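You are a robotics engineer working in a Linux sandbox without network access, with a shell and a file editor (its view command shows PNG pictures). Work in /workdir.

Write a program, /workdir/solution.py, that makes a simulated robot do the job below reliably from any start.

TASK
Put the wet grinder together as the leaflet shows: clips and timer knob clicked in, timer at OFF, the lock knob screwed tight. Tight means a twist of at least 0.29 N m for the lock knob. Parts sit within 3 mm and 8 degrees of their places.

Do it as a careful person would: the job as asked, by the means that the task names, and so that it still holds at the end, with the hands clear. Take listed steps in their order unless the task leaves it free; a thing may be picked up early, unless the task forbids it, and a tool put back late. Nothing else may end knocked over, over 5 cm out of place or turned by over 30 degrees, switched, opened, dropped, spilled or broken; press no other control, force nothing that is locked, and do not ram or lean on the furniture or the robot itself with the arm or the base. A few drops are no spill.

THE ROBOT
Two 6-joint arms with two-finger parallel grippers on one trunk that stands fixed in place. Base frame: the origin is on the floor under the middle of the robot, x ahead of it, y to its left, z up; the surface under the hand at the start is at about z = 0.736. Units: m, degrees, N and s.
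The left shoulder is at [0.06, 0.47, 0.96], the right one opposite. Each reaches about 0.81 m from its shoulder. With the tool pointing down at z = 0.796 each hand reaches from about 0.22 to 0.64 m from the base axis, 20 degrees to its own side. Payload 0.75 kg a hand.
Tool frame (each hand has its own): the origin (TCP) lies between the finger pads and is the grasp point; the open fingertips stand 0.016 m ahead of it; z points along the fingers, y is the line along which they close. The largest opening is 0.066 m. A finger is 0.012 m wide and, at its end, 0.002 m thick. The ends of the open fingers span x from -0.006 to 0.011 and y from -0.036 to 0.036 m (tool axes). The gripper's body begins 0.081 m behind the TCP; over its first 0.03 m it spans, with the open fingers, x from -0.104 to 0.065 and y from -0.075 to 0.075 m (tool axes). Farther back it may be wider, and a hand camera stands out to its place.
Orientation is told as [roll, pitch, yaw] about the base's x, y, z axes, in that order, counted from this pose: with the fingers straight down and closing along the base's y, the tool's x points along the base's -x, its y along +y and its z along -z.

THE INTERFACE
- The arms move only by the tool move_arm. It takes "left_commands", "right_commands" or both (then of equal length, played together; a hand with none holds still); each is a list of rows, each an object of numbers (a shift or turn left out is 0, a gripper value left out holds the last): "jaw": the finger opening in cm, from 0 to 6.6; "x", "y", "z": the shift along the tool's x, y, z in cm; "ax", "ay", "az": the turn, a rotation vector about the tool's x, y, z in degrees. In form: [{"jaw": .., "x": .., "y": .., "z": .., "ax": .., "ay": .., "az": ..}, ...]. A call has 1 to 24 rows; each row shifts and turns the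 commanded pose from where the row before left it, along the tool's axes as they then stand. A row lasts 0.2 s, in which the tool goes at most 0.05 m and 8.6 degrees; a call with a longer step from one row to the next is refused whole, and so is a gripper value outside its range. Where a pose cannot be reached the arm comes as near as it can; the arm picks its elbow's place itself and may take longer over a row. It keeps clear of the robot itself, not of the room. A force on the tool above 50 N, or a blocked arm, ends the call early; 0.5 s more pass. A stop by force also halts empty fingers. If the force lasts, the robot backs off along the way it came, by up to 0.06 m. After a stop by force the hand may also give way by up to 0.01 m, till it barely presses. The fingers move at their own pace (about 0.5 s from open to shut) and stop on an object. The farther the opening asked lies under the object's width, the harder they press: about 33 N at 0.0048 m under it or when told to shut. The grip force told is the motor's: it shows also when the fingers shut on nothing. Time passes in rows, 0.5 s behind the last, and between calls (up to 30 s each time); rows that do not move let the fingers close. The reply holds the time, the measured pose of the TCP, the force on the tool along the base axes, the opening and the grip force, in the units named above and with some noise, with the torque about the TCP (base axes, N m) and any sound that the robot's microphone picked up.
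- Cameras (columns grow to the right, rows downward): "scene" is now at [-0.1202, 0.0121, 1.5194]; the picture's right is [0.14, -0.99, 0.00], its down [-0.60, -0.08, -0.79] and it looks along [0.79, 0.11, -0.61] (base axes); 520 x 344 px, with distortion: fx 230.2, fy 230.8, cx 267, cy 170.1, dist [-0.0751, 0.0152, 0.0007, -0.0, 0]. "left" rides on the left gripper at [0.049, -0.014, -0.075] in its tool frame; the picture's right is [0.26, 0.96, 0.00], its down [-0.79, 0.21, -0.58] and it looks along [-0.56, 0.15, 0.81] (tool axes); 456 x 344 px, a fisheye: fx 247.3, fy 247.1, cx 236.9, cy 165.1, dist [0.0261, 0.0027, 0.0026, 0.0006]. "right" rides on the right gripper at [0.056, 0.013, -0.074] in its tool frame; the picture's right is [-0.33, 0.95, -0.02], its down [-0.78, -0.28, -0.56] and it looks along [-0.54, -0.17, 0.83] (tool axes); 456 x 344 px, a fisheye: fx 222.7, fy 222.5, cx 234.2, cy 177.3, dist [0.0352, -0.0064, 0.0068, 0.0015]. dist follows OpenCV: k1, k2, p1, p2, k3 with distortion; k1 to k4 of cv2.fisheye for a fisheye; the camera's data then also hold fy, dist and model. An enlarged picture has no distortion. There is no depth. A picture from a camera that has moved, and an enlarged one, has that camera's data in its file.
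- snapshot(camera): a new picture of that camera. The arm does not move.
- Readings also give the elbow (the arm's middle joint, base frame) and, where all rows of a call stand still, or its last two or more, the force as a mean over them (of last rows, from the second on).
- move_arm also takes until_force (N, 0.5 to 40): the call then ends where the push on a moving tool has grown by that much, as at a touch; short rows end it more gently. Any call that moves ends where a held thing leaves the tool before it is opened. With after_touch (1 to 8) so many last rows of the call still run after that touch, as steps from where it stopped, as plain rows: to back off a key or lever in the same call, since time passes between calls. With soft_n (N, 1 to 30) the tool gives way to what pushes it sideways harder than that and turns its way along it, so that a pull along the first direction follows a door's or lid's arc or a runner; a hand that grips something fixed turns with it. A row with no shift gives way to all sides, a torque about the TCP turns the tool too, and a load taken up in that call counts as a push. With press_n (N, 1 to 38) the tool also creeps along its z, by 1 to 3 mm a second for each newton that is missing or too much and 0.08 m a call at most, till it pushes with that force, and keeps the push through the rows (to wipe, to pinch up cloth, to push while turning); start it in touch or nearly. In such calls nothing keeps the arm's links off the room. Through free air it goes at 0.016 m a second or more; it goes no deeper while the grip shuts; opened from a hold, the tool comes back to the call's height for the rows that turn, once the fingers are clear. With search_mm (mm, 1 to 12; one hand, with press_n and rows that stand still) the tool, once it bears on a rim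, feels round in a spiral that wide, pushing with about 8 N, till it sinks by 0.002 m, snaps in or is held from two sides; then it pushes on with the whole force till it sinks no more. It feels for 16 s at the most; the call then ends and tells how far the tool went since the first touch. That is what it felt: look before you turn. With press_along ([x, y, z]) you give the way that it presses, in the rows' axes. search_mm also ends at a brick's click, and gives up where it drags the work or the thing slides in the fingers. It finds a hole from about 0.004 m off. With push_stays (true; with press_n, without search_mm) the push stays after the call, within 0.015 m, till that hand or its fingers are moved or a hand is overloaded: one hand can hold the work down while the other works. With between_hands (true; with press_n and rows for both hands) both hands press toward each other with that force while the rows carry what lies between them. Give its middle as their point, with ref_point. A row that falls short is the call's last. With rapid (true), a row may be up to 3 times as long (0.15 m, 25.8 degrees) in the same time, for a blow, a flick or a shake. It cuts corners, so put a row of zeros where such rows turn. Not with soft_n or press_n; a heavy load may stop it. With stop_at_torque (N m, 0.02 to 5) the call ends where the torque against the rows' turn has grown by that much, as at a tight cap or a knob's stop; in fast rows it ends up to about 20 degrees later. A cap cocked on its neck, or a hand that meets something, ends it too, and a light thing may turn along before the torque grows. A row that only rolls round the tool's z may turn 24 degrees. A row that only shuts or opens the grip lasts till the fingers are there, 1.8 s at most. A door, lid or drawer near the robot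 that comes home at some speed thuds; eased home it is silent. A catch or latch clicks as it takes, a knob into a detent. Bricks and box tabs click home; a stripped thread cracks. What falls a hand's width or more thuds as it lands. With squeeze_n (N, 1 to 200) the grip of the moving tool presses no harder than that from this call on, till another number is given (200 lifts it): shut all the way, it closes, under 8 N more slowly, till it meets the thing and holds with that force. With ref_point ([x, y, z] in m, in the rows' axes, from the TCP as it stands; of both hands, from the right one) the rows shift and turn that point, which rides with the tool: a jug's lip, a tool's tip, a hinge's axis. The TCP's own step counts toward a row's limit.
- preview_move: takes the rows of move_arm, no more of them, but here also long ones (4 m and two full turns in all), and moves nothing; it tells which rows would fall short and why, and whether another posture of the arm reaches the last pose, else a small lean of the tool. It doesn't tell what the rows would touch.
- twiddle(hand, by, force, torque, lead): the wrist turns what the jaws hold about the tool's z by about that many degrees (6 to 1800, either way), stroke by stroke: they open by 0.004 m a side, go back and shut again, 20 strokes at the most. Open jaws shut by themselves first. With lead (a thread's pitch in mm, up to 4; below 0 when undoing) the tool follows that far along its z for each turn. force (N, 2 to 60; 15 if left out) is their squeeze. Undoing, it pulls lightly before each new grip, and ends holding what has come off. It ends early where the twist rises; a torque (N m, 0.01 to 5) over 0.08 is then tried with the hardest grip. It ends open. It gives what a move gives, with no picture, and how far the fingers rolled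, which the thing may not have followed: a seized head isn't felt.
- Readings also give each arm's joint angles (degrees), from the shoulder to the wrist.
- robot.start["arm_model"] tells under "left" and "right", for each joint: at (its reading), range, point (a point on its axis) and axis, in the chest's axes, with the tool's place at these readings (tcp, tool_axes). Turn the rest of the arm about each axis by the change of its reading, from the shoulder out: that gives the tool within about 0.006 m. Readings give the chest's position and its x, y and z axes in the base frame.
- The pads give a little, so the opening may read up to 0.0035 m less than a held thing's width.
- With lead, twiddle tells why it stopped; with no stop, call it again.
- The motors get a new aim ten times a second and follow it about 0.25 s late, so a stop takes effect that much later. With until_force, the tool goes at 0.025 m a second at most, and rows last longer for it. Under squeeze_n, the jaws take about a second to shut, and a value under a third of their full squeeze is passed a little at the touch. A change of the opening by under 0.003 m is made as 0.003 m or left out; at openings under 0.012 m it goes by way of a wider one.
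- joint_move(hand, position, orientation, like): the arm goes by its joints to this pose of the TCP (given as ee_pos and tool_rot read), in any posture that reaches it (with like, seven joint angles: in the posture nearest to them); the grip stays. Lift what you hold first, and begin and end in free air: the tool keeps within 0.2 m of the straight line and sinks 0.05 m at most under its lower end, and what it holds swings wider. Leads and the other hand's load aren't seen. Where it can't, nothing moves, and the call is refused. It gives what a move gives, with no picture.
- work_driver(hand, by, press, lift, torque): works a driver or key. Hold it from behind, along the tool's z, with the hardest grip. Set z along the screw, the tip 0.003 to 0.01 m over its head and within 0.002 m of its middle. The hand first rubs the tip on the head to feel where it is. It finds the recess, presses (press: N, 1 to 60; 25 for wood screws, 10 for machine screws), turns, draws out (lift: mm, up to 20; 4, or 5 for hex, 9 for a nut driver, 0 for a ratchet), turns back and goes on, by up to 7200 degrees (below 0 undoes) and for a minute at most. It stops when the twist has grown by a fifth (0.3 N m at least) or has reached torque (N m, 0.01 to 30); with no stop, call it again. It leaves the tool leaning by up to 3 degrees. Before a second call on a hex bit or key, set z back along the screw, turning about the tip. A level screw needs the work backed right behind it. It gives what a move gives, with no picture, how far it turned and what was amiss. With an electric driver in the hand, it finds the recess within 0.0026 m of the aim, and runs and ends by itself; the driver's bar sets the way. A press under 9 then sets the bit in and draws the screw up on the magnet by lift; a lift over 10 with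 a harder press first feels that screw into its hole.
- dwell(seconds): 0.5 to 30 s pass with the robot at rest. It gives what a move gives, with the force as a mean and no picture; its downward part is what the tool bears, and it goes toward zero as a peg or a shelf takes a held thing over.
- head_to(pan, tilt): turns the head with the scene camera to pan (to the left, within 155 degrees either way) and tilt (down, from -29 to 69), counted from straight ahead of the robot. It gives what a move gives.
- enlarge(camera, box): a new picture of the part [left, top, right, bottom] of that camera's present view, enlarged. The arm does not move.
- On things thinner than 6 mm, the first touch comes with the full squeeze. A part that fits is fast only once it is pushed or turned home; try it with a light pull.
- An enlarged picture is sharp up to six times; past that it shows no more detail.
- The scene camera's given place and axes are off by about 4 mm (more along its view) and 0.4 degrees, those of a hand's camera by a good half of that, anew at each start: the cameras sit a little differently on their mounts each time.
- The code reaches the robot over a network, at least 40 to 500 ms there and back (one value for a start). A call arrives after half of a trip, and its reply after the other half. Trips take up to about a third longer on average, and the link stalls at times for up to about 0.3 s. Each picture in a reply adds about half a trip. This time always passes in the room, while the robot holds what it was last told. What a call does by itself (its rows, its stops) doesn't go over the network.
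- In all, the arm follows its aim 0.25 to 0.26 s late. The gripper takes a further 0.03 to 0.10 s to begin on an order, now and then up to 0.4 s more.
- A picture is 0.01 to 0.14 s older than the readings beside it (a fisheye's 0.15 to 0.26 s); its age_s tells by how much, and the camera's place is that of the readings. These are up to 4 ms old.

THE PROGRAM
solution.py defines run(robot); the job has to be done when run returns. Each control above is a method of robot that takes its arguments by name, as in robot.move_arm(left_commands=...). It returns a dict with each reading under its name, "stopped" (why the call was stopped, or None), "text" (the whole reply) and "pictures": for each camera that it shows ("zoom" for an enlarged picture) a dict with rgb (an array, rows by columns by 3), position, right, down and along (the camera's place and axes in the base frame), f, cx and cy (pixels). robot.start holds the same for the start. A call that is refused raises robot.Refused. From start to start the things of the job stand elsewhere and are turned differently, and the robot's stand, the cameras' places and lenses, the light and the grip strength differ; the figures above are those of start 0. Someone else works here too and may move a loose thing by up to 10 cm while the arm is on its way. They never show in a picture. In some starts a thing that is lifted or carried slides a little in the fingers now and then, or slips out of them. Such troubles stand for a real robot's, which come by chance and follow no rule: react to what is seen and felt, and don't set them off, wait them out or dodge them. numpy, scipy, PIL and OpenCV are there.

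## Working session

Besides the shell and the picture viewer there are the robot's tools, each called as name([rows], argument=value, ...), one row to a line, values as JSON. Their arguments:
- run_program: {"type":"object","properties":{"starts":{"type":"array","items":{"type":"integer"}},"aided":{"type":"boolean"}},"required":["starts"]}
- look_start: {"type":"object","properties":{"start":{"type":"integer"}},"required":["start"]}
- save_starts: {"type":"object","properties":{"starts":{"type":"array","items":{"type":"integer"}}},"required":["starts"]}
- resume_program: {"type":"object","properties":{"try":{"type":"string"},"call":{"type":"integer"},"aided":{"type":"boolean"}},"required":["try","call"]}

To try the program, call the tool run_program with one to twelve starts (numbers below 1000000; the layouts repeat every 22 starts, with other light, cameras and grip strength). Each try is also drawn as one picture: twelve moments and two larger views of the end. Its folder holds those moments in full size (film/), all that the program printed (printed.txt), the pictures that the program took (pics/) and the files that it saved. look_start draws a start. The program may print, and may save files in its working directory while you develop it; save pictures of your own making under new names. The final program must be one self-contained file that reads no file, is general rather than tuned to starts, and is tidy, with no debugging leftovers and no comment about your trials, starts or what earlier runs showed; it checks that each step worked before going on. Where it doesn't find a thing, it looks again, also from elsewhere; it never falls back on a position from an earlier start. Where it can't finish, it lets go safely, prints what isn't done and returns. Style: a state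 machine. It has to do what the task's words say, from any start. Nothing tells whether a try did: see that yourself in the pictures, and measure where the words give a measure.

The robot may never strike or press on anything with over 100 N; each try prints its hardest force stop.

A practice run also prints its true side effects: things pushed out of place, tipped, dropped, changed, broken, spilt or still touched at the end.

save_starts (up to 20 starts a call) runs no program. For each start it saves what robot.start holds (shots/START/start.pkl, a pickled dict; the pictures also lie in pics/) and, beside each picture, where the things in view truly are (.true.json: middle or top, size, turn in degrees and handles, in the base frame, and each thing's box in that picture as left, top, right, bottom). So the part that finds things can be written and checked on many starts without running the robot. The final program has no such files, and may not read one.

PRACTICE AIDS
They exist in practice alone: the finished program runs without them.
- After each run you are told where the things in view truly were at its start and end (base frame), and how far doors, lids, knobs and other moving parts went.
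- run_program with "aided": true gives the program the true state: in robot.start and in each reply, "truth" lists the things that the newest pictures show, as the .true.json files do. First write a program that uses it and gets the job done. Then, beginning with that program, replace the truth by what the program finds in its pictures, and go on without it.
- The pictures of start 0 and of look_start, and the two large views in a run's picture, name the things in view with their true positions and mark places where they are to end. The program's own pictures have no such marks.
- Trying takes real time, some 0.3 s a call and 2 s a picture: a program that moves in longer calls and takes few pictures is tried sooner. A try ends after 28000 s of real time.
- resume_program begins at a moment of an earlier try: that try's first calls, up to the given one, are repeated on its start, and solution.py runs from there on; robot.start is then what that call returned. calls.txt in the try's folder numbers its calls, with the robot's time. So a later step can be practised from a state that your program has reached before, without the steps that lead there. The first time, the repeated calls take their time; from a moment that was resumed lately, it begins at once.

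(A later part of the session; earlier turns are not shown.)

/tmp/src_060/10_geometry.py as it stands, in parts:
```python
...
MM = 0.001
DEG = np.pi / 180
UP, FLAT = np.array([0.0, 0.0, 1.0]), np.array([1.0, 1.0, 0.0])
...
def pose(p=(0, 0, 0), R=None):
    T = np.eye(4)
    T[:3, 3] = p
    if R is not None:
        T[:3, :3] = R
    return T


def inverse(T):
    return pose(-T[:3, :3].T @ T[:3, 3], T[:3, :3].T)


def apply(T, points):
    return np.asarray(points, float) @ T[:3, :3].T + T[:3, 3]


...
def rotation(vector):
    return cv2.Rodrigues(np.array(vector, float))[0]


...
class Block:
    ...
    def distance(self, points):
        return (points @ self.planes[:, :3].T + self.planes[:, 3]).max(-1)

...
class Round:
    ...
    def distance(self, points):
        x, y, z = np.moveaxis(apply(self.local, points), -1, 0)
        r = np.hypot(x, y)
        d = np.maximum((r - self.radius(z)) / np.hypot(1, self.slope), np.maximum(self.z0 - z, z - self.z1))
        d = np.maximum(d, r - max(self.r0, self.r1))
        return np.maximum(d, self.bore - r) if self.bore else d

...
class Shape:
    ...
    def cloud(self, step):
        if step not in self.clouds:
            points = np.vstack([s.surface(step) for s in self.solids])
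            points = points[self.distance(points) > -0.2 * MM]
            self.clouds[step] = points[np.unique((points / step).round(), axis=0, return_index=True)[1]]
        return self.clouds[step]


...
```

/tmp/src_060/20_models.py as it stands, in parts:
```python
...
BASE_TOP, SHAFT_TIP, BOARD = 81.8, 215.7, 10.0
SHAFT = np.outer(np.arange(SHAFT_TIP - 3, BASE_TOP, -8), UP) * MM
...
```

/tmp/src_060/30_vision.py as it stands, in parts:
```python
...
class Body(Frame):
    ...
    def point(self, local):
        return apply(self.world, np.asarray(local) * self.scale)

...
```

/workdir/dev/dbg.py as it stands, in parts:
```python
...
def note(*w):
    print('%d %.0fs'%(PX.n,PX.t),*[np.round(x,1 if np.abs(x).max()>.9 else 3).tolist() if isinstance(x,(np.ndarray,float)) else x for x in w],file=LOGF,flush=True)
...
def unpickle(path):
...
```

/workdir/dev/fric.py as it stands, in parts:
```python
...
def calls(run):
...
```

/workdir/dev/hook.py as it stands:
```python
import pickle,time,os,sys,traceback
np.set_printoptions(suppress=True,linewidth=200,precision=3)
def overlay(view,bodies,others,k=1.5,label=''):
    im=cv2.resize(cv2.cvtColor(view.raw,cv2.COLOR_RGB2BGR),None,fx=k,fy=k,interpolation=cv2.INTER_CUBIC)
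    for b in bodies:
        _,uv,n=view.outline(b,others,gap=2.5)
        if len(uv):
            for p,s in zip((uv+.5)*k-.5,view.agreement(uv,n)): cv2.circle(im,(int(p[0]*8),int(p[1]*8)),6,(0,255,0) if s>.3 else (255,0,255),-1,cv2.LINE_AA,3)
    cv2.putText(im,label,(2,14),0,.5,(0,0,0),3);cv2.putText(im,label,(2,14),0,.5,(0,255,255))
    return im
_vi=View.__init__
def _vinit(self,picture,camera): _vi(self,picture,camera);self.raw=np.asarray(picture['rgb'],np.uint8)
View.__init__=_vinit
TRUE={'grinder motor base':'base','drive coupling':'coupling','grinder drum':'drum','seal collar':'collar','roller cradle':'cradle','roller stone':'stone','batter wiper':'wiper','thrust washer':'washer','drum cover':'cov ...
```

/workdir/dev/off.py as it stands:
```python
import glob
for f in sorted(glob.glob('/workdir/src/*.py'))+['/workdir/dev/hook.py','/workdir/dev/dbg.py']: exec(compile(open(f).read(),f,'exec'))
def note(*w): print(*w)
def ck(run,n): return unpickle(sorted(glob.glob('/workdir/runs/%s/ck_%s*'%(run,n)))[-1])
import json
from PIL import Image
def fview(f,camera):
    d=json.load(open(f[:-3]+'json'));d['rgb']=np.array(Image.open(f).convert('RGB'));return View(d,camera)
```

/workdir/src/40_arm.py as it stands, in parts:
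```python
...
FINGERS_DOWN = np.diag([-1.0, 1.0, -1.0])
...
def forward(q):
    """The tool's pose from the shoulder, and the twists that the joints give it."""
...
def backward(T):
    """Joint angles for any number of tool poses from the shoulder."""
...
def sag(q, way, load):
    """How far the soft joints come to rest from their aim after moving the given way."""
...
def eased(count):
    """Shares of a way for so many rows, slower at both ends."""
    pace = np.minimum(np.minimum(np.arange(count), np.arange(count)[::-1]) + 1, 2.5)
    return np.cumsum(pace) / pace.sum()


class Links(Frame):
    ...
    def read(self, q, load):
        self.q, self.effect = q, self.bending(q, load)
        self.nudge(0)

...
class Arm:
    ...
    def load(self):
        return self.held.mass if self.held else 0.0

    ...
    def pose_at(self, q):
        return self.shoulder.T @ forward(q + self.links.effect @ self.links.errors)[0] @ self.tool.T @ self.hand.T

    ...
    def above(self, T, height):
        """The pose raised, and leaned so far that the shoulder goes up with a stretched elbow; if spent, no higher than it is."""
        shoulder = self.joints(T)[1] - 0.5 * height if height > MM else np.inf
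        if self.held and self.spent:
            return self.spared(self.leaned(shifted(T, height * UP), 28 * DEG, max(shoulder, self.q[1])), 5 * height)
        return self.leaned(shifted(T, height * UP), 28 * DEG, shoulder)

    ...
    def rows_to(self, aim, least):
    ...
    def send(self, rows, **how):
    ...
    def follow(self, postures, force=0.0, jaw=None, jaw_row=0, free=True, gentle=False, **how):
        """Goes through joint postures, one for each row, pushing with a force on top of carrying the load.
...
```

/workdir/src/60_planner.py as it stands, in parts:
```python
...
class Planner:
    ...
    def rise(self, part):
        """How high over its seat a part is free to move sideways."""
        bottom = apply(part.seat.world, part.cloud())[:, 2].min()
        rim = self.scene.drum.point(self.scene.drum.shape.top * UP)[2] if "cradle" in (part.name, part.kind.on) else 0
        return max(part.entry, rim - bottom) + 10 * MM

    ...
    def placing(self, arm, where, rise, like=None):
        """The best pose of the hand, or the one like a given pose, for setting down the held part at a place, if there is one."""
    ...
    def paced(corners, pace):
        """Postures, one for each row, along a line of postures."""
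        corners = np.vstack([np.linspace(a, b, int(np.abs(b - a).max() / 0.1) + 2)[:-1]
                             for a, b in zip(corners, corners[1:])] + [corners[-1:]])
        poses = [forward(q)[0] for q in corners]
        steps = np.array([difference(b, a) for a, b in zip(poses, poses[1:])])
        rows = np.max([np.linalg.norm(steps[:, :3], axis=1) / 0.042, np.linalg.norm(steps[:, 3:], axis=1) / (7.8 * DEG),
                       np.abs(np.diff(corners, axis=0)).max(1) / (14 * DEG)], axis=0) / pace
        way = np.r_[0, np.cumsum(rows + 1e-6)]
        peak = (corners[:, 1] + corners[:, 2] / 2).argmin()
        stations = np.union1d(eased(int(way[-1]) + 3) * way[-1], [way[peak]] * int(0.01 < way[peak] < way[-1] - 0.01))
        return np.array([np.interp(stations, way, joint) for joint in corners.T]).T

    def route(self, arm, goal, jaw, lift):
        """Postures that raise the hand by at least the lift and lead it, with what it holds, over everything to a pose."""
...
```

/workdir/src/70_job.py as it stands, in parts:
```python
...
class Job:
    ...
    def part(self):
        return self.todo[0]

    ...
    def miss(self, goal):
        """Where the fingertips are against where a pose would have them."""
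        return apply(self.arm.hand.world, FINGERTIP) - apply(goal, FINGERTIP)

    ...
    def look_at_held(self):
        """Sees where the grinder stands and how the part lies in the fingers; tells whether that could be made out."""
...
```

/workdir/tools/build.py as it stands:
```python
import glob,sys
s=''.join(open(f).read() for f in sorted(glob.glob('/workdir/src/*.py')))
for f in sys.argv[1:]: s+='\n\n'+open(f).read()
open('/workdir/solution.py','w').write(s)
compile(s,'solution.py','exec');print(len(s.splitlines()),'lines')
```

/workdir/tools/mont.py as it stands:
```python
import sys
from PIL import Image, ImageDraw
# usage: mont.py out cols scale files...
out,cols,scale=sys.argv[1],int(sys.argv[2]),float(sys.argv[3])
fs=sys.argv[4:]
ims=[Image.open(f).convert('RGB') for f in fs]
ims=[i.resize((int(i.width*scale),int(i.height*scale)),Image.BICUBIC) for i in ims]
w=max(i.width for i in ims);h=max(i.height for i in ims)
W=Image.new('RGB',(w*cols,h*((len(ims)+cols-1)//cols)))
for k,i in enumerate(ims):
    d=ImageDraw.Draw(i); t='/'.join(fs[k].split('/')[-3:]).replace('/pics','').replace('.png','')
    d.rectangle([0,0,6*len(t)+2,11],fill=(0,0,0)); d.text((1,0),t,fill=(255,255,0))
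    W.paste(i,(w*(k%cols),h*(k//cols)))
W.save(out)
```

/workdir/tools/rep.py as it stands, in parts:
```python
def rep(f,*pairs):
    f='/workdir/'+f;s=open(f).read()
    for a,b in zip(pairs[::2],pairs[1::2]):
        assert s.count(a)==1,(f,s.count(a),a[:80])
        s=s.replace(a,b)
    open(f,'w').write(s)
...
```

```bash
cd /workdir && cat > tools/full.py <<'EOF'
import sys
exec(open('/workdir/dev/off.py').read())
L=pickle.load(open('/workdir/runs/%s/calls.pkl'%sys.argv[1],'rb'));aim={}
a,b=int(sys.argv[2]),int(sys.argv[3])
for n,k,kw,r in L:
    if k not in('joint_move','move_arm'): continue
    s=kw.get('hand') or ('left' if 'left_commands' in kw else 'right');sg=1 if s=='left' else -1;root=pose((.06,sg*.47,.96))
    Q=np.array(r[s+'_joint angles'])[[0,1,3,4,5,6]]*[-sg,1,1,-sg,1,-sg]
    if k=='joint_move': aim[s]=pose(kw['position'],Rotation.from_euler('xyz',kw['orientation'],degrees=True).as_matrix()@FINGERS_DOWN)
    elif s in aim:
        for w in kw[s+'_commands']: aim[s]=aim[s]@pose([w.get(c,0)/100 for c in 'xyz'],rotation(np.radians([w.get('a'+c,0) for c in 'xyz'])))
    if a<=n<=b and s in aim:
        A=np.degrees(backward(inverse(root)@aim[s]))
        print(n,k[:5],s[0],len(kw.get(s+'_commands',[])),'t',r['time_s'],'q',Q,'lag',(Q-A).round(1),'F',r[s+'_contact_force'],'STOP' if r['stopped'] else '',r['text'].splitlines()[0][:100])
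EOF
python tools/full.py 057_start17 182 183; python tools/full.py 057_start17 210 220; python tools/full.py 056_start15 154 162;python tools/full.py 056_start15 189 195; tail -n 12 runs/056_start15/log.txt | cut -c1-200
```

```text
182 move_ r 4 t 314.5 q [ 10.5  52.8  52.6  35.1  59.6 -76. ] lag [ 0.   3.5  0.8  0.  -0.1 -0.3] F [0.0, 0.2, -9.8]  time_s: 314.5
183 move_ r 23 t 320.2 q [ 54.7  36.2  55.  -29.6  63.6  49.9] lag [-7.3 -0.   0.3 -2.7  0.5 -2.2] F [29.4, -9.8, 13.1]  time_s: 320.2
210 move_ r 4 t 365.5 q [ 26.3  49.5  56.9 -26.7  53.2  59.9] lag [-0.   3.5  0.6  0.3 -0.1 -0.1] F [-3.0, -0.6, -9.5]  time_s: 365.5
211 move_ r 24 t 371.2 q [ 45.1  37.2  49.5  17.8  65.5 -42.7] lag [-2.9 -0.1 -1.3 -2.3 -0.3 -0.1] F [28.4, 9.4, 20.2]  time_s: 371.2
212 move_ r 1 t 372.0 q [ 45.1  37.2  49.5  17.8  65.5 -42.8] lag [-2.9 -0.1 -1.3 -2.3 -0.3 -0.2] F [27.4, 9.0, 18.9]  time_s: 372.0
214 move_ r 5 t 374.5 q [ 44.7  42.1  39.7  17.7  74.4 -44. ] lag [-3.2 -0.9  0.1 -2.5 -1.7 -0.6] F [0.6, -18.4, 1.8]  time_s: 374.5
216 move_ r 11 t 378.1 q [ 48.4  49.1  29.4  17.7  84.9 -42.5] lag [-0.1  0.7 -0.5 -0.3  0.6  0.2] F [6.6, 5.9, 7.0]  time_s: 378.1
218 move_ r 4 t 380.3 q [ 48.2  48.8  28.6  17.4  85.2 -43.7] lag [ 0.1  3.4 -0.  -0.1  0.4  0.1] F [23.4, 26.4, 5.1]  time_s: 380.3
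219 move_ r 5 t 382.0 q [ 48.2  48.7  30.1  17.3  84.8 -43.8] lag [ 0.1  0.3  0.4 -0.3  0.2  0.1] F [-3.1, -2.5, 2.9]  time_s: 382.0
220 move_ r 4 t 383.4 q [ 48.2  47.6  30.4  17.7  84.7 -44. ] lag [ 0.2  2.2  1.7 -0.4 -0.5 -0.1] F [-7.6, -7.3, -11.0]  time_s: 383.4
154 move_ r 4 t 297.1 q [17.4 64.3 39.4 54.8 63.7 79.3] lag [-0.   3.5  1.4 -0.3 -0.2 -0.2] F [-0.1, 0.5, -11.1]  time_s: 297.1
155 move_ r 24 t 303.2 q [36.7 38.4 35.2 18.4 73.8  5.7] lag [-0.2  0.8 -0.  -0.   0.9  0.5] F [0.9, -0.5, 3.4]  time_s: 303.2
156 move_ r 24 t 308.7 q [  67.7   38.4   45.2  -32.7   54.5 -129.4] lag [-0.1  0.8  0.1  0.6  0.6  0.3] F [0.7, 3.1, 4.3]  time_s: 308.7
157 move_ r 4 t 310.2 q [  68.1   40.9   53.8  -36.7   47.6 -126.4] lag [ 0.1  0.5  0.9  0.4 -0.3 -0. ] F [0.3, 4.3, 3.4]  time_s: 310.2
159 move_ r 24 t 318.8 q [ 40.7  38.3  35.5  12.1  72.  -11.8] lag [ 0.2  3.3 -0.3 -0.6  0.7  0.1] F [-3.1, -3.6, -11.2]  time_s: 318.8
160 move_ r 24 t 324.3 q [17.2 59.8 32.4 51.1 70.9 88.4] lag [-0.2  0.4  0.6 -0.8  0.2 -0.3] F [5.2, 0.3, 2.9]  time_s: 324.3
161 move_ r 4 t 325.8 q [17.3 66.1 37.5 55.1 63.9 78.6] lag [-0.2  0.9 -0.3 -1.   0.5  0.2] F [-2.1, -1.1, 3.4]  time_s: 325.8
162 move_ r 5 t 327.5 q [17.2 66.5 38.2 57.7 62.4 76.1] lag [-0.3 -0.7 -0.1  0.6  0.5 -0.2] F [7.2, 0.0, 11.3]  time_s: 327.5
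189 move_ r 4 t 374.9 q [ 45.9  64.8  39.9 -51.9  44.3 -97.4] lag [ 0.   3.7  1.1  0.  -0.   0.2] F [1.7, 0.7, -11.6]  time_s: 374.9
190 move_ r 24 t 377.2 q [  45.8   62.5   33.8  -43.2   52.8 -109.9] lag [ -1.7  24.   -1.1 -33.6 -10.2 -84.1] F [8.4, 9.0, 1.6] STOP time_s: 377.2
192 joint r 0 t 379.0 q [  45.8   62.5   33.6  -42.7   53.2 -110.2] lag [-0.1  2.   0.3  0.6  0.4 -0.4] F [-1.4, -0.3, -2.3]  time_s: 379.0
193 move_ r 24 t 384.5 q [ 47.6  40.1  35.   -6.9  63.6 -20. ] lag [-0.2  1.5 -0.6 -0.1  0.9 -0.7] F [-18.6, -22.6, -12.8]  time_s: 384.5
194 move_ r 24 t 390.0 q [ 49.8  40.5  48.1  44.5  53.5 122.5] lag [-0.2  0.9 -0.  -0.7  0.3 -0.5] F [3.1, 2.3, 3.9]  time_s: 390.0
195 move_ r 3 t 391.3 q [ 50.   42.2  53.6  47.3  49.5 118.1] lag [-0.1  0.6  0.5 -0.5  0.1 -0.1] F [3.7, 2.2, 3.6]  time_s: 391.3
298 652s == put_back stone cpu 184 mem 484
298 652s == set_aside stone cpu 185 mem 484
300 659s TROUBLE the left arm was stopped: stopped in row 4 (left hand): the force on the tool passed its limit at 50 N (the readings are from after the stop); the commanded pose is now the measured o
300 659s == recover stone cpu 186 mem 484
301 659s   look 4 base:0.48/173 crad:-0.03/265 ston:-0.04/86 
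301 659s   look 4 base:0.48/173 crad:-0.02/265 ston:-0.04/86 
301 659s   look 4 base:0.48/173 crad:-0.03/265 ston:-0.04/86 
301 659s == put_back stone cpu 189 mem 484
301 659s == set_aside stone cpu 189 mem 484
303 666s TROUBLE the left arm was stopped: stopped in row 4 (left hand): the force on the tool passed its limit at 50 N (the readings are from after the stop); the commanded pose is now the measured o
303 666s == give_up stone cpu 191 mem 484
306 669s == finish stone cpu 191 mem 484
```

```bash
cd /workdir && python tools/mont.py /tmp/m.jpg 2 0.8 runs/057_start17/v195.jpg runs/057_start17/v213.jpg runs/057_start17/v215.jpg runs/057_start17/v217.jpg
```

```text
(no output)
```

View /tmp/m.jpg

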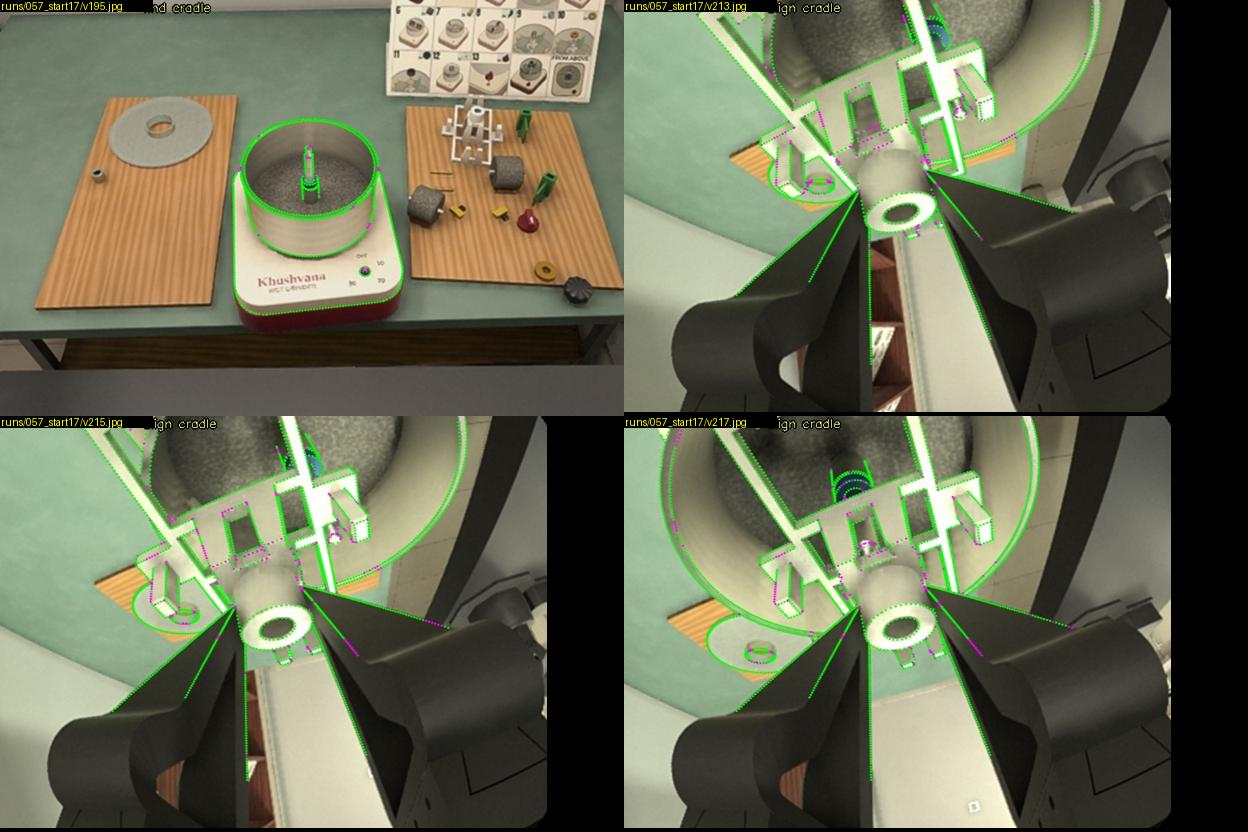

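```bash
cd /workdir && cat > /tmp/e.py <<'EOF'
from rep import rep
rep('src/60_planner.py','''        """Postures, one for each row, along a line of postures."""''','''        """Postures, one for each row, along a line of postures, with a rest at its peak for the shoulder to get there."""''',
'''np.union1d(eased(int(way[-1]) + 3) * way[-1], [way[peak]] * int(0.01 < way[peak] < way[-1] - 0.01))''',
'''np.sort(np.r_[eased(int(way[-1]) + 3) * way[-1], [way[peak]] * 4 * int(0.01 < way[peak] < way[-1] - 0.01)])''')
EOF
PYTHONPATH=tools python /tmp/e.py; cat > /tmp/y.py <<'EOF'
RESUME='/workdir/runs/057_start17/ck_182_carry_cradle.pkl'
STOP=lambda s,p:s in('insert','put_back')
EOF
python tools/build.py dev/hook.py dev/dbg.py /tmp/y.py
```

```text
2799 lines
```

resume_program(try="057_start17", call=182)

```text
start 17: the program ran to its end; ended at 331 s after 12 calls; force stops 0; side effects: wg cradle is still touched; picture: runs/061_start17/film.png
truly, at the start (base frame, m): grinder motor base middle [0.476, 0.031, 0.846], turned -82.0 degrees; drive coupling middle [0.385, -0.209, 0.755], turned -7.0 degrees; grinder drum middle [0.383, 0.328, 0.794], turned -155.0 degrees; seal collar middle [0.387, -0.145, 0.754], turned 165.0 degrees; roller cradle middle [0.656, -0.254, 0.781], turned 152.0 degrees; roller stone middle [0.473, -0.155, 0.776], turned 58.0 degrees; batter wiper middle [0.662, -0.358, 0.77], turned 81.0 degrees; roller stone middle [0.543, -0.298, 0.777], turned -92.0 degrees; batter wiper middle [0.508, -0.351, 0.77], turned 48.0 degrees; pressure sleeve middle [0.558, 0.398, 0.76], turned 101.0 degrees; thrust washer middle [0.361, -0.324, 0.754], turned 85.0 degrees; drum cover middle [0.675, 0.312, 0.762], turned 62.0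 degrees; axle clip middle [0.479, -0.212, 0.754], turned -53.0 degrees; axle clip middle [0.469, -0.281, 0.754], turned -151.0 degrees; lock knob middle [0.325, -0.36, 0.753], turned -45.0 degrees; timer knob middle [0.452, -0.318, 0.761], turned 86.0 degrees
truly, at the end (base frame, m): grinder motor base middle [0.41, 0.025, 0.846], turned -83.0 degrees; drive coupling middle [0.43, 0.028, 0.826], turned -65.0 degrees; grinder drum middle [0.43, 0.027, 0.875], turned -176.0 degrees; seal collar middle [0.43, 0.028, 0.884], turned 131.0 degrees; roller cradle middle [0.452, 0.008, 0.968], turned 100.0 degrees; roller stone middle [0.473, -0.155, 0.776], turned 58.0 degrees; batter wiper middle [0.662, -0.358, 0.77], turned 81.0 degrees; roller stone middle [0.543, -0.298, 0.777], turned -92.0 degrees; batter wiper middle [0.508, -0.351, 0.77], turned 48.0 degrees; pressure sleeve middle [0.558, 0.398, 0.76], turned 101.0 degrees; thrust washer middle [0.361, -0.324, 0.754], turned 85.0 degrees; drum cover middle [0.675, 0.312, 0.762], turned 62.0 degrees; axle clip middle [0.479, -0.212, 0.754], turned -54.0 degrees; axle clip middle [0.469, -0.281, 0.754], turned -150.0 degrees; lock knob middle [0.325, -0.36, 0.753], turned -45.0 degrees; timer knob middle [0.452, -0.318, 0.761], turned 86.0 degrees
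left: ['cradle']
```

```bash
cd /workdir && cut -c1-200 runs/061_start17/log.txt; cat > /tmp/t.py <<'EOF'
exec(open('/workdir/dev/off.py').read())
import sys
J=unpickle('/workdir/runs/057_start17/ck_182_carry_cradle.pkl')
aim=J.arm.aim;root=J.arm.root
L=pickle.load(open('/workdir/runs/061_start17/calls.pkl','rb'))
for n,k,kw,r in L[:3]:
    if k!='move_arm': continue
    for w in kw['right_commands']:
        aim=aim@pose([w.get(c,0)/100 for c in 'xyz'],rotation(np.radians([w.get('a'+c,0) for c in 'xyz'])))
        print(np.degrees(backward(inverse(root)@aim)).round(1),aim[:3,3])
    print(n,r['time_s'],r['right_joint angles'],r['right_contact_force'],r['right_ee_pos'])
print(J.scene.base.point(SHAFT_TIP*MM*UP), len(J.part.cloud()))
EOF
python /tmp/t.py; grep -n "SHAFT\|def cloud" -A1 src/10_geometry.py src/20_models.py | head -60
```

```text
182 314s == carry cradle cpu 2 mem 485
184 322s == align cradle cpu 3 mem 485
185 322s   look 7 base:0.17/37 crad:0.68/1384 
185 322s align [-18.4, 18.1, -15.2, 3.7, -2.1, -0.9] [0.9, -0.1, -0.5, -0.3, 4.6, -1.2]
188 325s   look 7 base:0.13/37 crad:0.65/1367 
188 325s align [-20.3, 18.1, -14.9, 3.5, -2.8, -1.7] [1.3, -0.1, -0.6, -1.3, 9.1, -3.5]
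191 328s   look 5 base:0.49/37 crad:0.62/1365 
191 328s align [-24.8, 18.3, -14.2, 3.1, -5.9, -2.6] [1.8, -0.0, -0.9, -4.0, 17.0, -6.3]
194 331s   look 5 base:0.51/29 crad:0.26/1363 cove:0.20/37 
194 331s   look 5 base:0.51/29 crad:0.26/1361 cove:0.19/35 
194 331s == put_back cradle cpu 6 mem 485
[ 10.5  48.3  50.8  34.5  61.4 -74.5] [ 0.663 -0.257  0.91 ]
[ 10.5  46.5  48.3  33.3  65.  -71.8] [ 0.66  -0.258  0.941]
[ 10.3  44.8  44.   32.1  69.8 -68.5] [ 0.658 -0.26   0.98 ]
[ 10.2  43.1  40.2  31.6  73.6 -66.1] [ 0.654 -0.261  1.018]
[ 10.   41.5  36.2  31.5  76.9 -64.1] [ 0.649 -0.263  1.057]
[  9.9  39.2  33.7  31.7  79.3 -63.2] [ 0.641 -0.264  1.094]
[  9.9  35.6  33.7  31.7  83.  -63.2] [ 0.62  -0.267  1.126]
[  9.9  32.   33.7  31.7  86.7 -63.2] [ 0.597 -0.27   1.156]
[  9.9  31.7  33.7  31.7  87.  -63.2] [ 0.595 -0.271  1.158]
[  9.9  31.7  33.7  31.7  87.  -63.2] [ 0.595 -0.271  1.158]
[  9.9  31.7  33.7  31.7  87.  -63.2] [ 0.595 -0.271  1.158]
[  9.9  31.7  33.7  31.7  87.  -63.2] [ 0.595 -0.271  1.158]
[ 12.2  32.7  35.5  29.3  85.7 -58.9] [ 0.596 -0.255  1.136]
[ 14.3  34.6  35.8  27.2  85.2 -54.4] [ 0.597 -0.239  1.113]
[ 18.9  34.6  37.2  22.   83.5 -44.3] [ 0.588 -0.21   1.1  ]
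[ 23.8  34.6  38.6  16.5  81.7 -33.6] [ 0.576 -0.181  1.087]
[ 29.   34.6  40.1  10.7  79.7 -22.2] [ 0.562 -0.15   1.076]
[ 34.6  34.6  41.7   4.5  77.7 -10.1] [ 0.544 -0.118  1.066]
[40.3 34.6 43.4 -1.9 75.6  2.3] [ 0.523 -0.086  1.058]
[45.9 34.6 45.  -8.2 73.5 14.6] [ 0.5   -0.055  1.052]
[ 51.4  34.5  46.6 -14.4  71.5  26.6] [ 0.475 -0.025  1.048]
[ 56.8  34.5  48.1 -20.3  69.5  38.2] [0.448 0.003 1.047]
[ 61.9  34.5  49.6 -26.   67.6  49.3] [0.419 0.03  1.047]
[ 62.   35.8  52.5 -26.5  65.1  51.1] [0.419 0.033 1.017]
183 320.5 [59.9, 35.9, 0.0, 53.9, -27.7, 65.6, 49.0] [15.1, 10.7, 15.4] [0.4376, 0.0134, 1.0089]
[ 62.   36.2  54.7 -26.9  63.1  52.1] [0.419 0.034 1.002]
[ 62.   36.2  54.7 -26.9  63.1  52.1] [0.419 0.034 1.002]
184 321.5 [60.0, 35.4, 0.0, 55.3, -28.7, 63.6, 49.8] [12.3, 5.8, 20.2] [0.4393, 0.0145, 1.0085]
[0.43  0.029 0.951] 768
src/10_geometry.py:261:    def cloud(self, step):
src/10_geometry.py-262-        if step not in self.clouds:
--
src/20_models.py:29:BASE_TOP, SHAFT_TIP, BOARD = 81.8, 215.7, 10.0
src/20_models.py:30:SHAFT = np.outer(np.arange(SHAFT_TIP - 3, BASE_TOP, -8), UP) * MM
src/20_models.py-31-STUB = (-120.2, -63.4, BASE_TOP)
--
src/20_models.py:42:                 Round(BASE_TOP, 200, 5.6), Round(200, 202.6, 5.6, 3.5), Round(202.6, SHAFT_TIP - 1.2, 3.5),
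src/20_models.py:43:                 Round(SHAFT_TIP - 1.2, SHAFT_TIP, 3.5, 2.5),
src/20_models.py-44-                 Round(0, 0.5, 7.3, at=STUB), Round(0.5, 8.3, 2.7, at=STUB), Round(8.3, 9.3, 2.7, 1.7, at=STUB))
--
src/20_models.py:166:                SHAFT_TIP - level, rests, **more)
src/20_models.py-167-
--
src/20_models.py:177:             [place(0, 0, 93.3)], SHAFT_TIP - 93.3, mass=1.4),
src/20_models.py-178-        ring("collar", "blue", 11.5, 9.5, 141, 7.5),
--
src/20_models.py:181:             [place(0, 0, 114.1, 90)], SHAFT_TIP - 150.5, mass=0.1),
src/20_models.py-182-        Kind("stone", stone_shape(), "grey", [a @ b for a in turns(2) for b in turns(90, rot_x)],
--
src/20_models.py:192:             [place(0, 0, 205.1)], SHAFT_TIP - 205.1, proud=9),
src/20_models.py-193-        Kind("cover", cover_shape(), "white", turns(36), holds((0, 0, 18.5), 54.3, 50, depth=7), "base",
```

```bash
cd /workdir && cat > /tmp/y.py <<'EOF'
RESUME='/workdir/runs/057_start17/ck_182_carry_cradle.pkl'
def AFTER(J):
    arm,part=J.arm,J.part
    J.bearing=b=J.planner.placing(arm,part.seat.world,part.entry+7*MM)
    goal=arm.above(b,J.planner.rise(part))
    way=J.planner.route(arm,goal,arm.width,0)
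    k=int(np.argmax(way[:,0]>way[-1,0]-.5*DEG))
    arm.follow(way[:k+1],free=False)
    note('top',arm.q/DEG,way[k]/DEG,arm.force)
    J.look_at_held();note('miss',J.miss(goal)/MM,part.at-J.scene.base.at)
    arm.follow(way[k+1:],free=False)
    note('down',arm.q/DEG,way[-1]/DEG,arm.force)
    J.look_at_held();note('miss',J.miss(goal)/MM,part.at-J.scene.base.at)
EOF
python tools/build.py dev/hook.py dev/dbg.py /tmp/y.py
```

```text
2810 lines
```

resume_program(try="057_start17", call=182)

```text
start 17: the program ran to its end; ended at 323 s after 4 calls; force stops 0; side effects: wg cradle is still touched; picture: runs/062_start17/film.png
truly, at the start (base frame, m): grinder motor base middle [0.476, 0.031, 0.846], turned -82.0 degrees; drive coupling middle [0.385, -0.209, 0.755], turned -7.0 degrees; grinder drum middle [0.383, 0.328, 0.794], turned -155.0 degrees; seal collar middle [0.387, -0.145, 0.754], turned 165.0 degrees; roller cradle middle [0.656, -0.254, 0.781], turned 152.0 degrees; roller stone middle [0.473, -0.155, 0.776], turned 58.0 degrees; batter wiper middle [0.662, -0.358, 0.77], turned 81.0 degrees; roller stone middle [0.543, -0.298, 0.777], turned -92.0 degrees; batter wiper middle [0.508, -0.351, 0.77], turned 48.0 degrees; pressure sleeve middle [0.558, 0.398, 0.76], turned 101.0 degrees; thrust washer middle [0.361, -0.324, 0.754], turned 85.0 degrees; drum cover middle [0.675, 0.312, 0.762], turned 62.0 degrees; axle clip middle [0.479, -0.212, 0.754], turned -53.0 degrees; axle clip middle [0.469, -0.281, 0.754], turned -151.0 degrees; lock knob middle [0.325, -0.36, 0.753], turned -45.0 degrees; timer knob middle [0.452, -0.318, 0.761], turned 86.0 degrees
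truly, at the end (base frame, m): grinder motor base middle [0.41, 0.025, 0.846], turned -83.0 degrees; grinder drum middle [0.43, 0.027, 0.875], turned -176.0 degrees; seal collar middle [0.43, 0.028, 0.884], turned 131.0 degrees; roller cradle middle [0.483, -0.035, 0.968], turned 109.0 degrees; roller stone middle [0.473, -0.155, 0.776], turned 58.0 degrees; batter wiper middle [0.662, -0.358, 0.77], turned 81.0 degrees; roller stone middle [0.543, -0.298, 0.777], turned -92.0 degrees; batter wiper middle [0.508, -0.351, 0.77], turned 48.0 degrees; pressure sleeve middle [0.558, 0.398, 0.76], turned 101.0 degrees; thrust washer middle [0.361, -0.324, 0.754], turned 85.0 degrees; drum cover middle [0.675, 0.312, 0.762], turned 62.0 degrees; axle clip middle [0.479, -0.212, 0.754], turned -54.0 degrees; axle clip middle [0.469, -0.281, 0.754], turned -150.0 degrees; lock knob middle [0.325, -0.36, 0.753], turned -45.0 degrees; timer knob middle [0.452, -0.318, 0.761], turned 86.0 degrees; parts board middle [0.541, -0.293, 0.746], turned -94.0 degrees
left: ['cradle']
```

```bash
cd /workdir && cut -c1-200 runs/062_start17/log.txt
```

```text
183 320s top [54.7, 36.5, 50.6, -27.7, 68.6, 45.6] [61.7, 35.0, 49.3, -25.9, 68.1, 49.1] [38.1, 3.8, 8.8]
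184 320s   look 5 drum:0.39/125 crad:0.16/1366 wipe:0.38/66 
184 320s   look 5 crad:0.28/1349 
184 320s miss [60.3, -58.7, 21.7] [0.049, -0.071, 0.212]
185 323s down [54.8, 35.9, 54.7, -28.9, 64.4, 48.9] [61.8, 36.6, 54.4, -26.8, 63.5, 51.8] [24.5, -15.6, 11.9]
186 323s   look 6 crad:0.19/1282 ston:0.32/13 wipe:0.40/43 
186 323s   look 6 crad:0.16/1235 ston:0.32/13 wipe:0.39/42 
186 323s miss [61.8, -57.3, 7.8] [0.051, -0.069, 0.198]
```

```bash
cd /workdir && cat > /tmp/y.py <<'EOF'
RESUME='/workdir/runs/057_start17/ck_182_carry_cradle.pkl'
def AFTER(J):
    arm,part=J.arm,J.part
    J.bearing=b=J.planner.placing(arm,part.seat.world,part.entry+7*MM)
    goal=arm.above(b,J.planner.rise(part))
    way=J.planner.route(arm,goal,arm.width,0)
    k=int(np.argmax(way[:,0]>way[-1,0]-.5*DEG))
    for a,b in((0,k-3),(k-3,k-2),(k-2,k-1),(k-1,k),(k,k+1)):
        arm.follow(way[a:b],free=False)
        note('top',arm.q/DEG,way[b-1]/DEG,arm.force)
        J.look_at_held();P=apply(part.world,part.cloud())
        note('miss',J.miss(arm.pose_at(way[b-1]))/MM,part.at-J.scene.base.at,'low',P[:,2].min()/MM,'room',J.scene.base.distance(P,.05).min()/MM,part.distance(J.scene.base.point(SHAFT),.05).min()/MM)
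EOF
python tools/build.py dev/hook.py dev/dbg.py /tmp/y.py
```

```text
2809 lines
```

resume_program(try="057_start17", call=182, aided=true)

```text
start 17: the program ran to its end; ended at 326 s after 10 calls; force stops 0; side effects: wg cradle is still touched; picture: runs/063_start17/film.png
truly, at the start (base frame, m): grinder motor base middle [0.476, 0.031, 0.846], turned -82.0 degrees; drive coupling middle [0.385, -0.209, 0.755], turned -7.0 degrees; grinder drum middle [0.383, 0.328, 0.794], turned -155.0 degrees; seal collar middle [0.387, -0.145, 0.754], turned 165.0 degrees; roller cradle middle [0.656, -0.254, 0.781], turned 152.0 degrees; roller stone middle [0.473, -0.155, 0.776], turned 58.0 degrees; batter wiper middle [0.662, -0.358, 0.77], turned 81.0 degrees; roller stone middle [0.543, -0.298, 0.777], turned -92.0 degrees; batter wiper middle [0.508, -0.351, 0.77], turned 48.0 degrees; pressure sleeve middle [0.558, 0.398, 0.76], turned 101.0 degrees; thrust washer middle [0.361, -0.324, 0.754], turned 85.0 degrees; drum cover middle [0.675, 0.312, 0.762], turned 62.0 degrees; axle clip middle [0.479, -0.212, 0.754], turned -53.0 degrees; axle clip middle [0.469, -0.281, 0.754], turned -151.0 degrees; lock knob middle [0.325, -0.36, 0.753], turned -45.0 degrees; timer knob middle [0.452, -0.318, 0.761], turned 86.0 degrees
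truly, at the end (base frame, m): grinder motor base middle [0.41, 0.025, 0.846], turned -83.0 degrees; grinder drum middle [0.43, 0.027, 0.875], turned -176.0 degrees; seal collar middle [0.43, 0.028, 0.884], turned 131.0 degrees; roller cradle middle [0.428, 0.027, 1.001], turned 97.0 degrees; roller stone middle [0.473, -0.155, 0.776], turned 58.0 degrees; batter wiper middle [0.662, -0.358, 0.77], turned 81.0 degrees; roller stone middle [0.543, -0.298, 0.777], turned -92.0 degrees; batter wiper middle [0.508, -0.351, 0.77], turned 48.0 degrees; pressure sleeve middle [0.558, 0.398, 0.76], turned 101.0 degrees; thrust washer middle [0.361, -0.324, 0.754], turned 85.0 degrees; drum cover middle [0.675, 0.312, 0.762], turned 62.0 degrees; axle clip middle [0.479, -0.212, 0.754], turned -54.0 degrees; axle clip middle [0.469, -0.281, 0.754], turned -150.0 degrees; lock knob middle [0.325, -0.36, 0.753], turned -45.0 degrees; timer knob middle [0.452, -0.318, 0.761], turned 86.0 degrees; parts board middle [0.546, 0.306, 0.745], turned -89.0 degrees
left: ['cradle']
```

```bash
cd /workdir && cut -c1-200 runs/063_start17/log.txt
```

```text
183 320s top [40.0, 36.2, 44.0, -1.4, 75.4, 1.8] [40.2, 35.0, 43.2, -1.9, 75.8, 2.3] [18.3, 15.1, 8.9]
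184 320s   look 6 base:0.48/52 crad:0.65/1366  base[-1.6, 1.5, -1.0] crad[0.6, -0.5, -0.2]
184 320s miss [1.0, 0.4, -17.5] [0.091, -0.124, 0.228] low 954.5 room 50.0 50.0
185 321s top [45.5, 34.8, 45.2, -7.6, 73.6, 14.1] [45.8, 35.0, 44.8, -8.2, 73.8, 14.5] [24.9, 25.9, 10.4]
186 321s   look 6 base:0.61/19 crad:0.67/1367  base[-1.6, 1.5, -1.2] crad[0.2, -0.8, -3.0]
186 321s miss [0.7, -1.7, -1.1] [0.071, -0.095, 0.236] low 965.0 room 35.9 41.0
187 323s top [51.3, 35.2, 46.4, -13.9, 71.9, 26.4] [51.3, 35.0, 46.4, -14.3, 71.8, 26.4] [-3.6, -3.3, 2.9]
188 323s   look 7 base:0.64/28 crad:0.68/1367  base[-1.5, 1.5, -1.1] crad[0.4, 0.7, 1.5]
188 323s miss [-1.0, 1.1, -3.1] [0.047, -0.06, 0.232] low 963.5 room 18.5 22.6
189 324s top [56.5, 35.1, 47.7, -19.7, 70.0, 37.8] [56.6, 35.0, 47.9, -20.2, 69.9, 38.0] [18.6, 30.5, 8.2]
190 324s   look 7 base:0.66/19 crad:0.68/1366  base[-1.6, 1.5, -1.2] crad[-0.0, 1.0, -2.0]
190 324s miss [-0.6, 0.9, -1.1] [0.024, -0.029, 0.231] low 966.6 room 20.2 22.2
191 326s top [61.7, 35.2, 49.1, -25.4, 68.4, 48.9] [61.7, 35.0, 49.3, -25.9, 68.1, 49.1] [10.5, 19.8, 7.9]
192 326s   look 7 base:0.26/14 crad:0.71/1366  base[-1.5, 1.4, -1.3] crad[1.1, -0.3, -1.1]
192 326s miss [-1.8, 0.8, -2.6] [-0.0, -0.001, 0.23] low 967.3 room 18.7 21.0
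```

```bash
cd /workdir && cat > /tmp/y.py <<'EOF'
RESUME='/workdir/runs/057_start17/ck_182_carry_cradle.pkl'
def AFTER(J):
    arm,part=J.arm,J.part
    J.bearing=b=J.planner.placing(arm,part.seat.world,part.entry+7*MM)
    goal=arm.above(b,J.planner.rise(part))
    way=J.planner.route(arm,goal,arm.width,0)
    k=int(np.argmax(way[:,0]>way[-1,0]-.5*DEG))
    p=int((way[:,1]+way[:,2]/2).argmin());up=way[:p+1];cross=way[p+4:k-3]
    note(p,k,len(cross))
    def aim(q,w1,w2,w): 
        w=np.array(w,float);w[1:3]=w1,w2
        return arm.root@forward(q-sag(q,w,arm.load)-arm.bias[np.sign(w).astype(int),range(6)])[0]
    for dwell,ease,end,still in((0,1,1,0),(3,1,1,0),(3,4,1,0),(3,1,.5,0),(3,1,0,0),(0,4,1,0),(2,3,1,3),(3,1,1,-1)):
        rows=[]
        for q in list(up)+[up[-1]]*dwell: rows+=arm.rows_to(aim(q,-1,-1,[0,0,0,-1,1,1]),0)
        for i,q in enumerate([up[-1]]*abs(still)+list(cross)*(still>=0)): rows+=arm.rows_to(aim(q,-1+(1+end)*min(1,(i+1)/ease),-1+2*min(1,(i+1)/ease),[1,0,0,-1,-1,1]),0)
        try: arm.send(rows)
        except Trouble: note('STOP')
        note(dwell,ease,end,still,(arm.q-q)/DEG,arm.force,J.miss(arm.pose_at(q))/MM)
        try: arm.follow(np.vstack([cross[::-1][:99*(still>=0)],up[::-1]]),free=False)
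        except Trouble: note('STOP back');arm.follow(up[::-1],free=False)
EOF
python tools/build.py dev/hook.py dev/dbg.py /tmp/y.py
```

```text
2818 lines
```

resume_program(try="057_start17", call=182)

```text
start 17: the program ran to its end; ended at 376 s after 16 calls; force stops 0; side effects: wg cradle is still touched; picture: runs/064_start17/film.png
truly, at the start (base frame, m): grinder motor base middle [0.476, 0.031, 0.846], turned -82.0 degrees; drive coupling middle [0.385, -0.209, 0.755], turned -7.0 degrees; grinder drum middle [0.383, 0.328, 0.794], turned -155.0 degrees; seal collar middle [0.387, -0.145, 0.754], turned 165.0 degrees; roller cradle middle [0.656, -0.254, 0.781], turned 152.0 degrees; roller stone middle [0.473, -0.155, 0.776], turned 58.0 degrees; batter wiper middle [0.662, -0.358, 0.77], turned 81.0 degrees; roller stone middle [0.543, -0.298, 0.777], turned -92.0 degrees; batter wiper middle [0.508, -0.351, 0.77], turned 48.0 degrees; pressure sleeve middle [0.558, 0.398, 0.76], turned 101.0 degrees; thrust washer middle [0.361, -0.324, 0.754], turned 85.0 degrees; drum cover middle [0.675, 0.312, 0.762], turned 62.0 degrees; axle clip middle [0.479, -0.212, 0.754], turned -53.0 degrees; axle clip middle [0.469, -0.281, 0.754], turned -151.0 degrees; lock knob middle [0.325, -0.36, 0.753], turned -45.0 degrees; timer knob middle [0.452, -0.318, 0.761], turned 86.0 degrees
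truly, at the end (base frame, m): grinder motor base middle [0.41, 0.025, 0.846], turned -83.0 degrees; grinder drum middle [0.43, 0.027, 0.875], turned -176.0 degrees; seal collar middle [0.43, 0.028, 0.884], turned 131.0 degrees; roller cradle middle [0.658, -0.255, 0.828], turned 150.0 degrees; roller stone middle [0.473, -0.155, 0.776], turned 58.0 degrees; batter wiper middle [0.662, -0.358, 0.77], turned 81.0 degrees; roller stone middle [0.543, -0.298, 0.777], turned -92.0 degrees; batter wiper middle [0.508, -0.351, 0.77], turned 48.0 degrees; pressure sleeve middle [0.558, 0.398, 0.76], turned 101.0 degrees; thrust washer middle [0.361, -0.324, 0.754], turned 85.0 degrees; drum cover middle [0.675, 0.312, 0.762], turned 62.0 degrees; axle clip middle [0.479, -0.212, 0.754], turned -54.0 degrees; axle clip middle [0.469, -0.281, 0.754], turned -150.0 degrees; lock knob middle [0.325, -0.36, 0.753], turned -45.0 degrees; timer knob middle [0.452, -0.318, 0.761], turned 86.0 degrees; parts board middle [0.541, -0.293, 0.746], turned -94.0 degrees
left: ['cradle']
```

```bash
cd /workdir && cut -c1-200 runs/064_start17/log.txt
```

```text
182 314s 8 21 6
183 319s 0 1 1 0 [-0.1, 1.6, 1.2, 0.6, -0.6, -0.6] [23.2, 19.2, 8.7] [-0.1, 1.1, -23.5]
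185 327s 3 1 1 0 [0.184, 0.893, -0.621, 0.331, 0.679, -0.098] [6.9, 6.0, 6.9] [-1.8, 2.5, -6.3]
187 335s 3 4 1 0 [-0.4, 0.4, 1.2, 0.8, -0.3, -0.7] [12.9, 11.5, 8.8] [-0.5, -1.5, -11.9]
189 343s 3 1 0.5 0 [-0.028, 0.647, 0.436, 0.537, -0.08, -0.359] [16.5, 14.5, 8.8] [-1.1, 1.2, -9.6]
191 351s 3 1 0 0 [-0.2, 0.7, 1.5, 0.4, -0.7, -0.4] [27.8, 22.6, 9.5] [0.2, -1.4, -16.0]
193 358s 0 4 1 0 [-0.3, 1.3, 1.2, 0.7, -0.1, -0.6] [20.4, 18.6, 9.9] [-0.6, -1.1, -21.3]
195 366s 2 3 1 3 [-0.35, 0.735, 0.276, 0.705, 0.274, -0.678] [12.4, 9.9, 9.1] [0.1, -1.4, -10.0]
197 373s 3 1 1 -1 [0.1, -1.0, 3.2, -0.3, -1.1, -0.8] [0.9, 1.1, 2.2] [-2.5, -0.7, -9.0]
```

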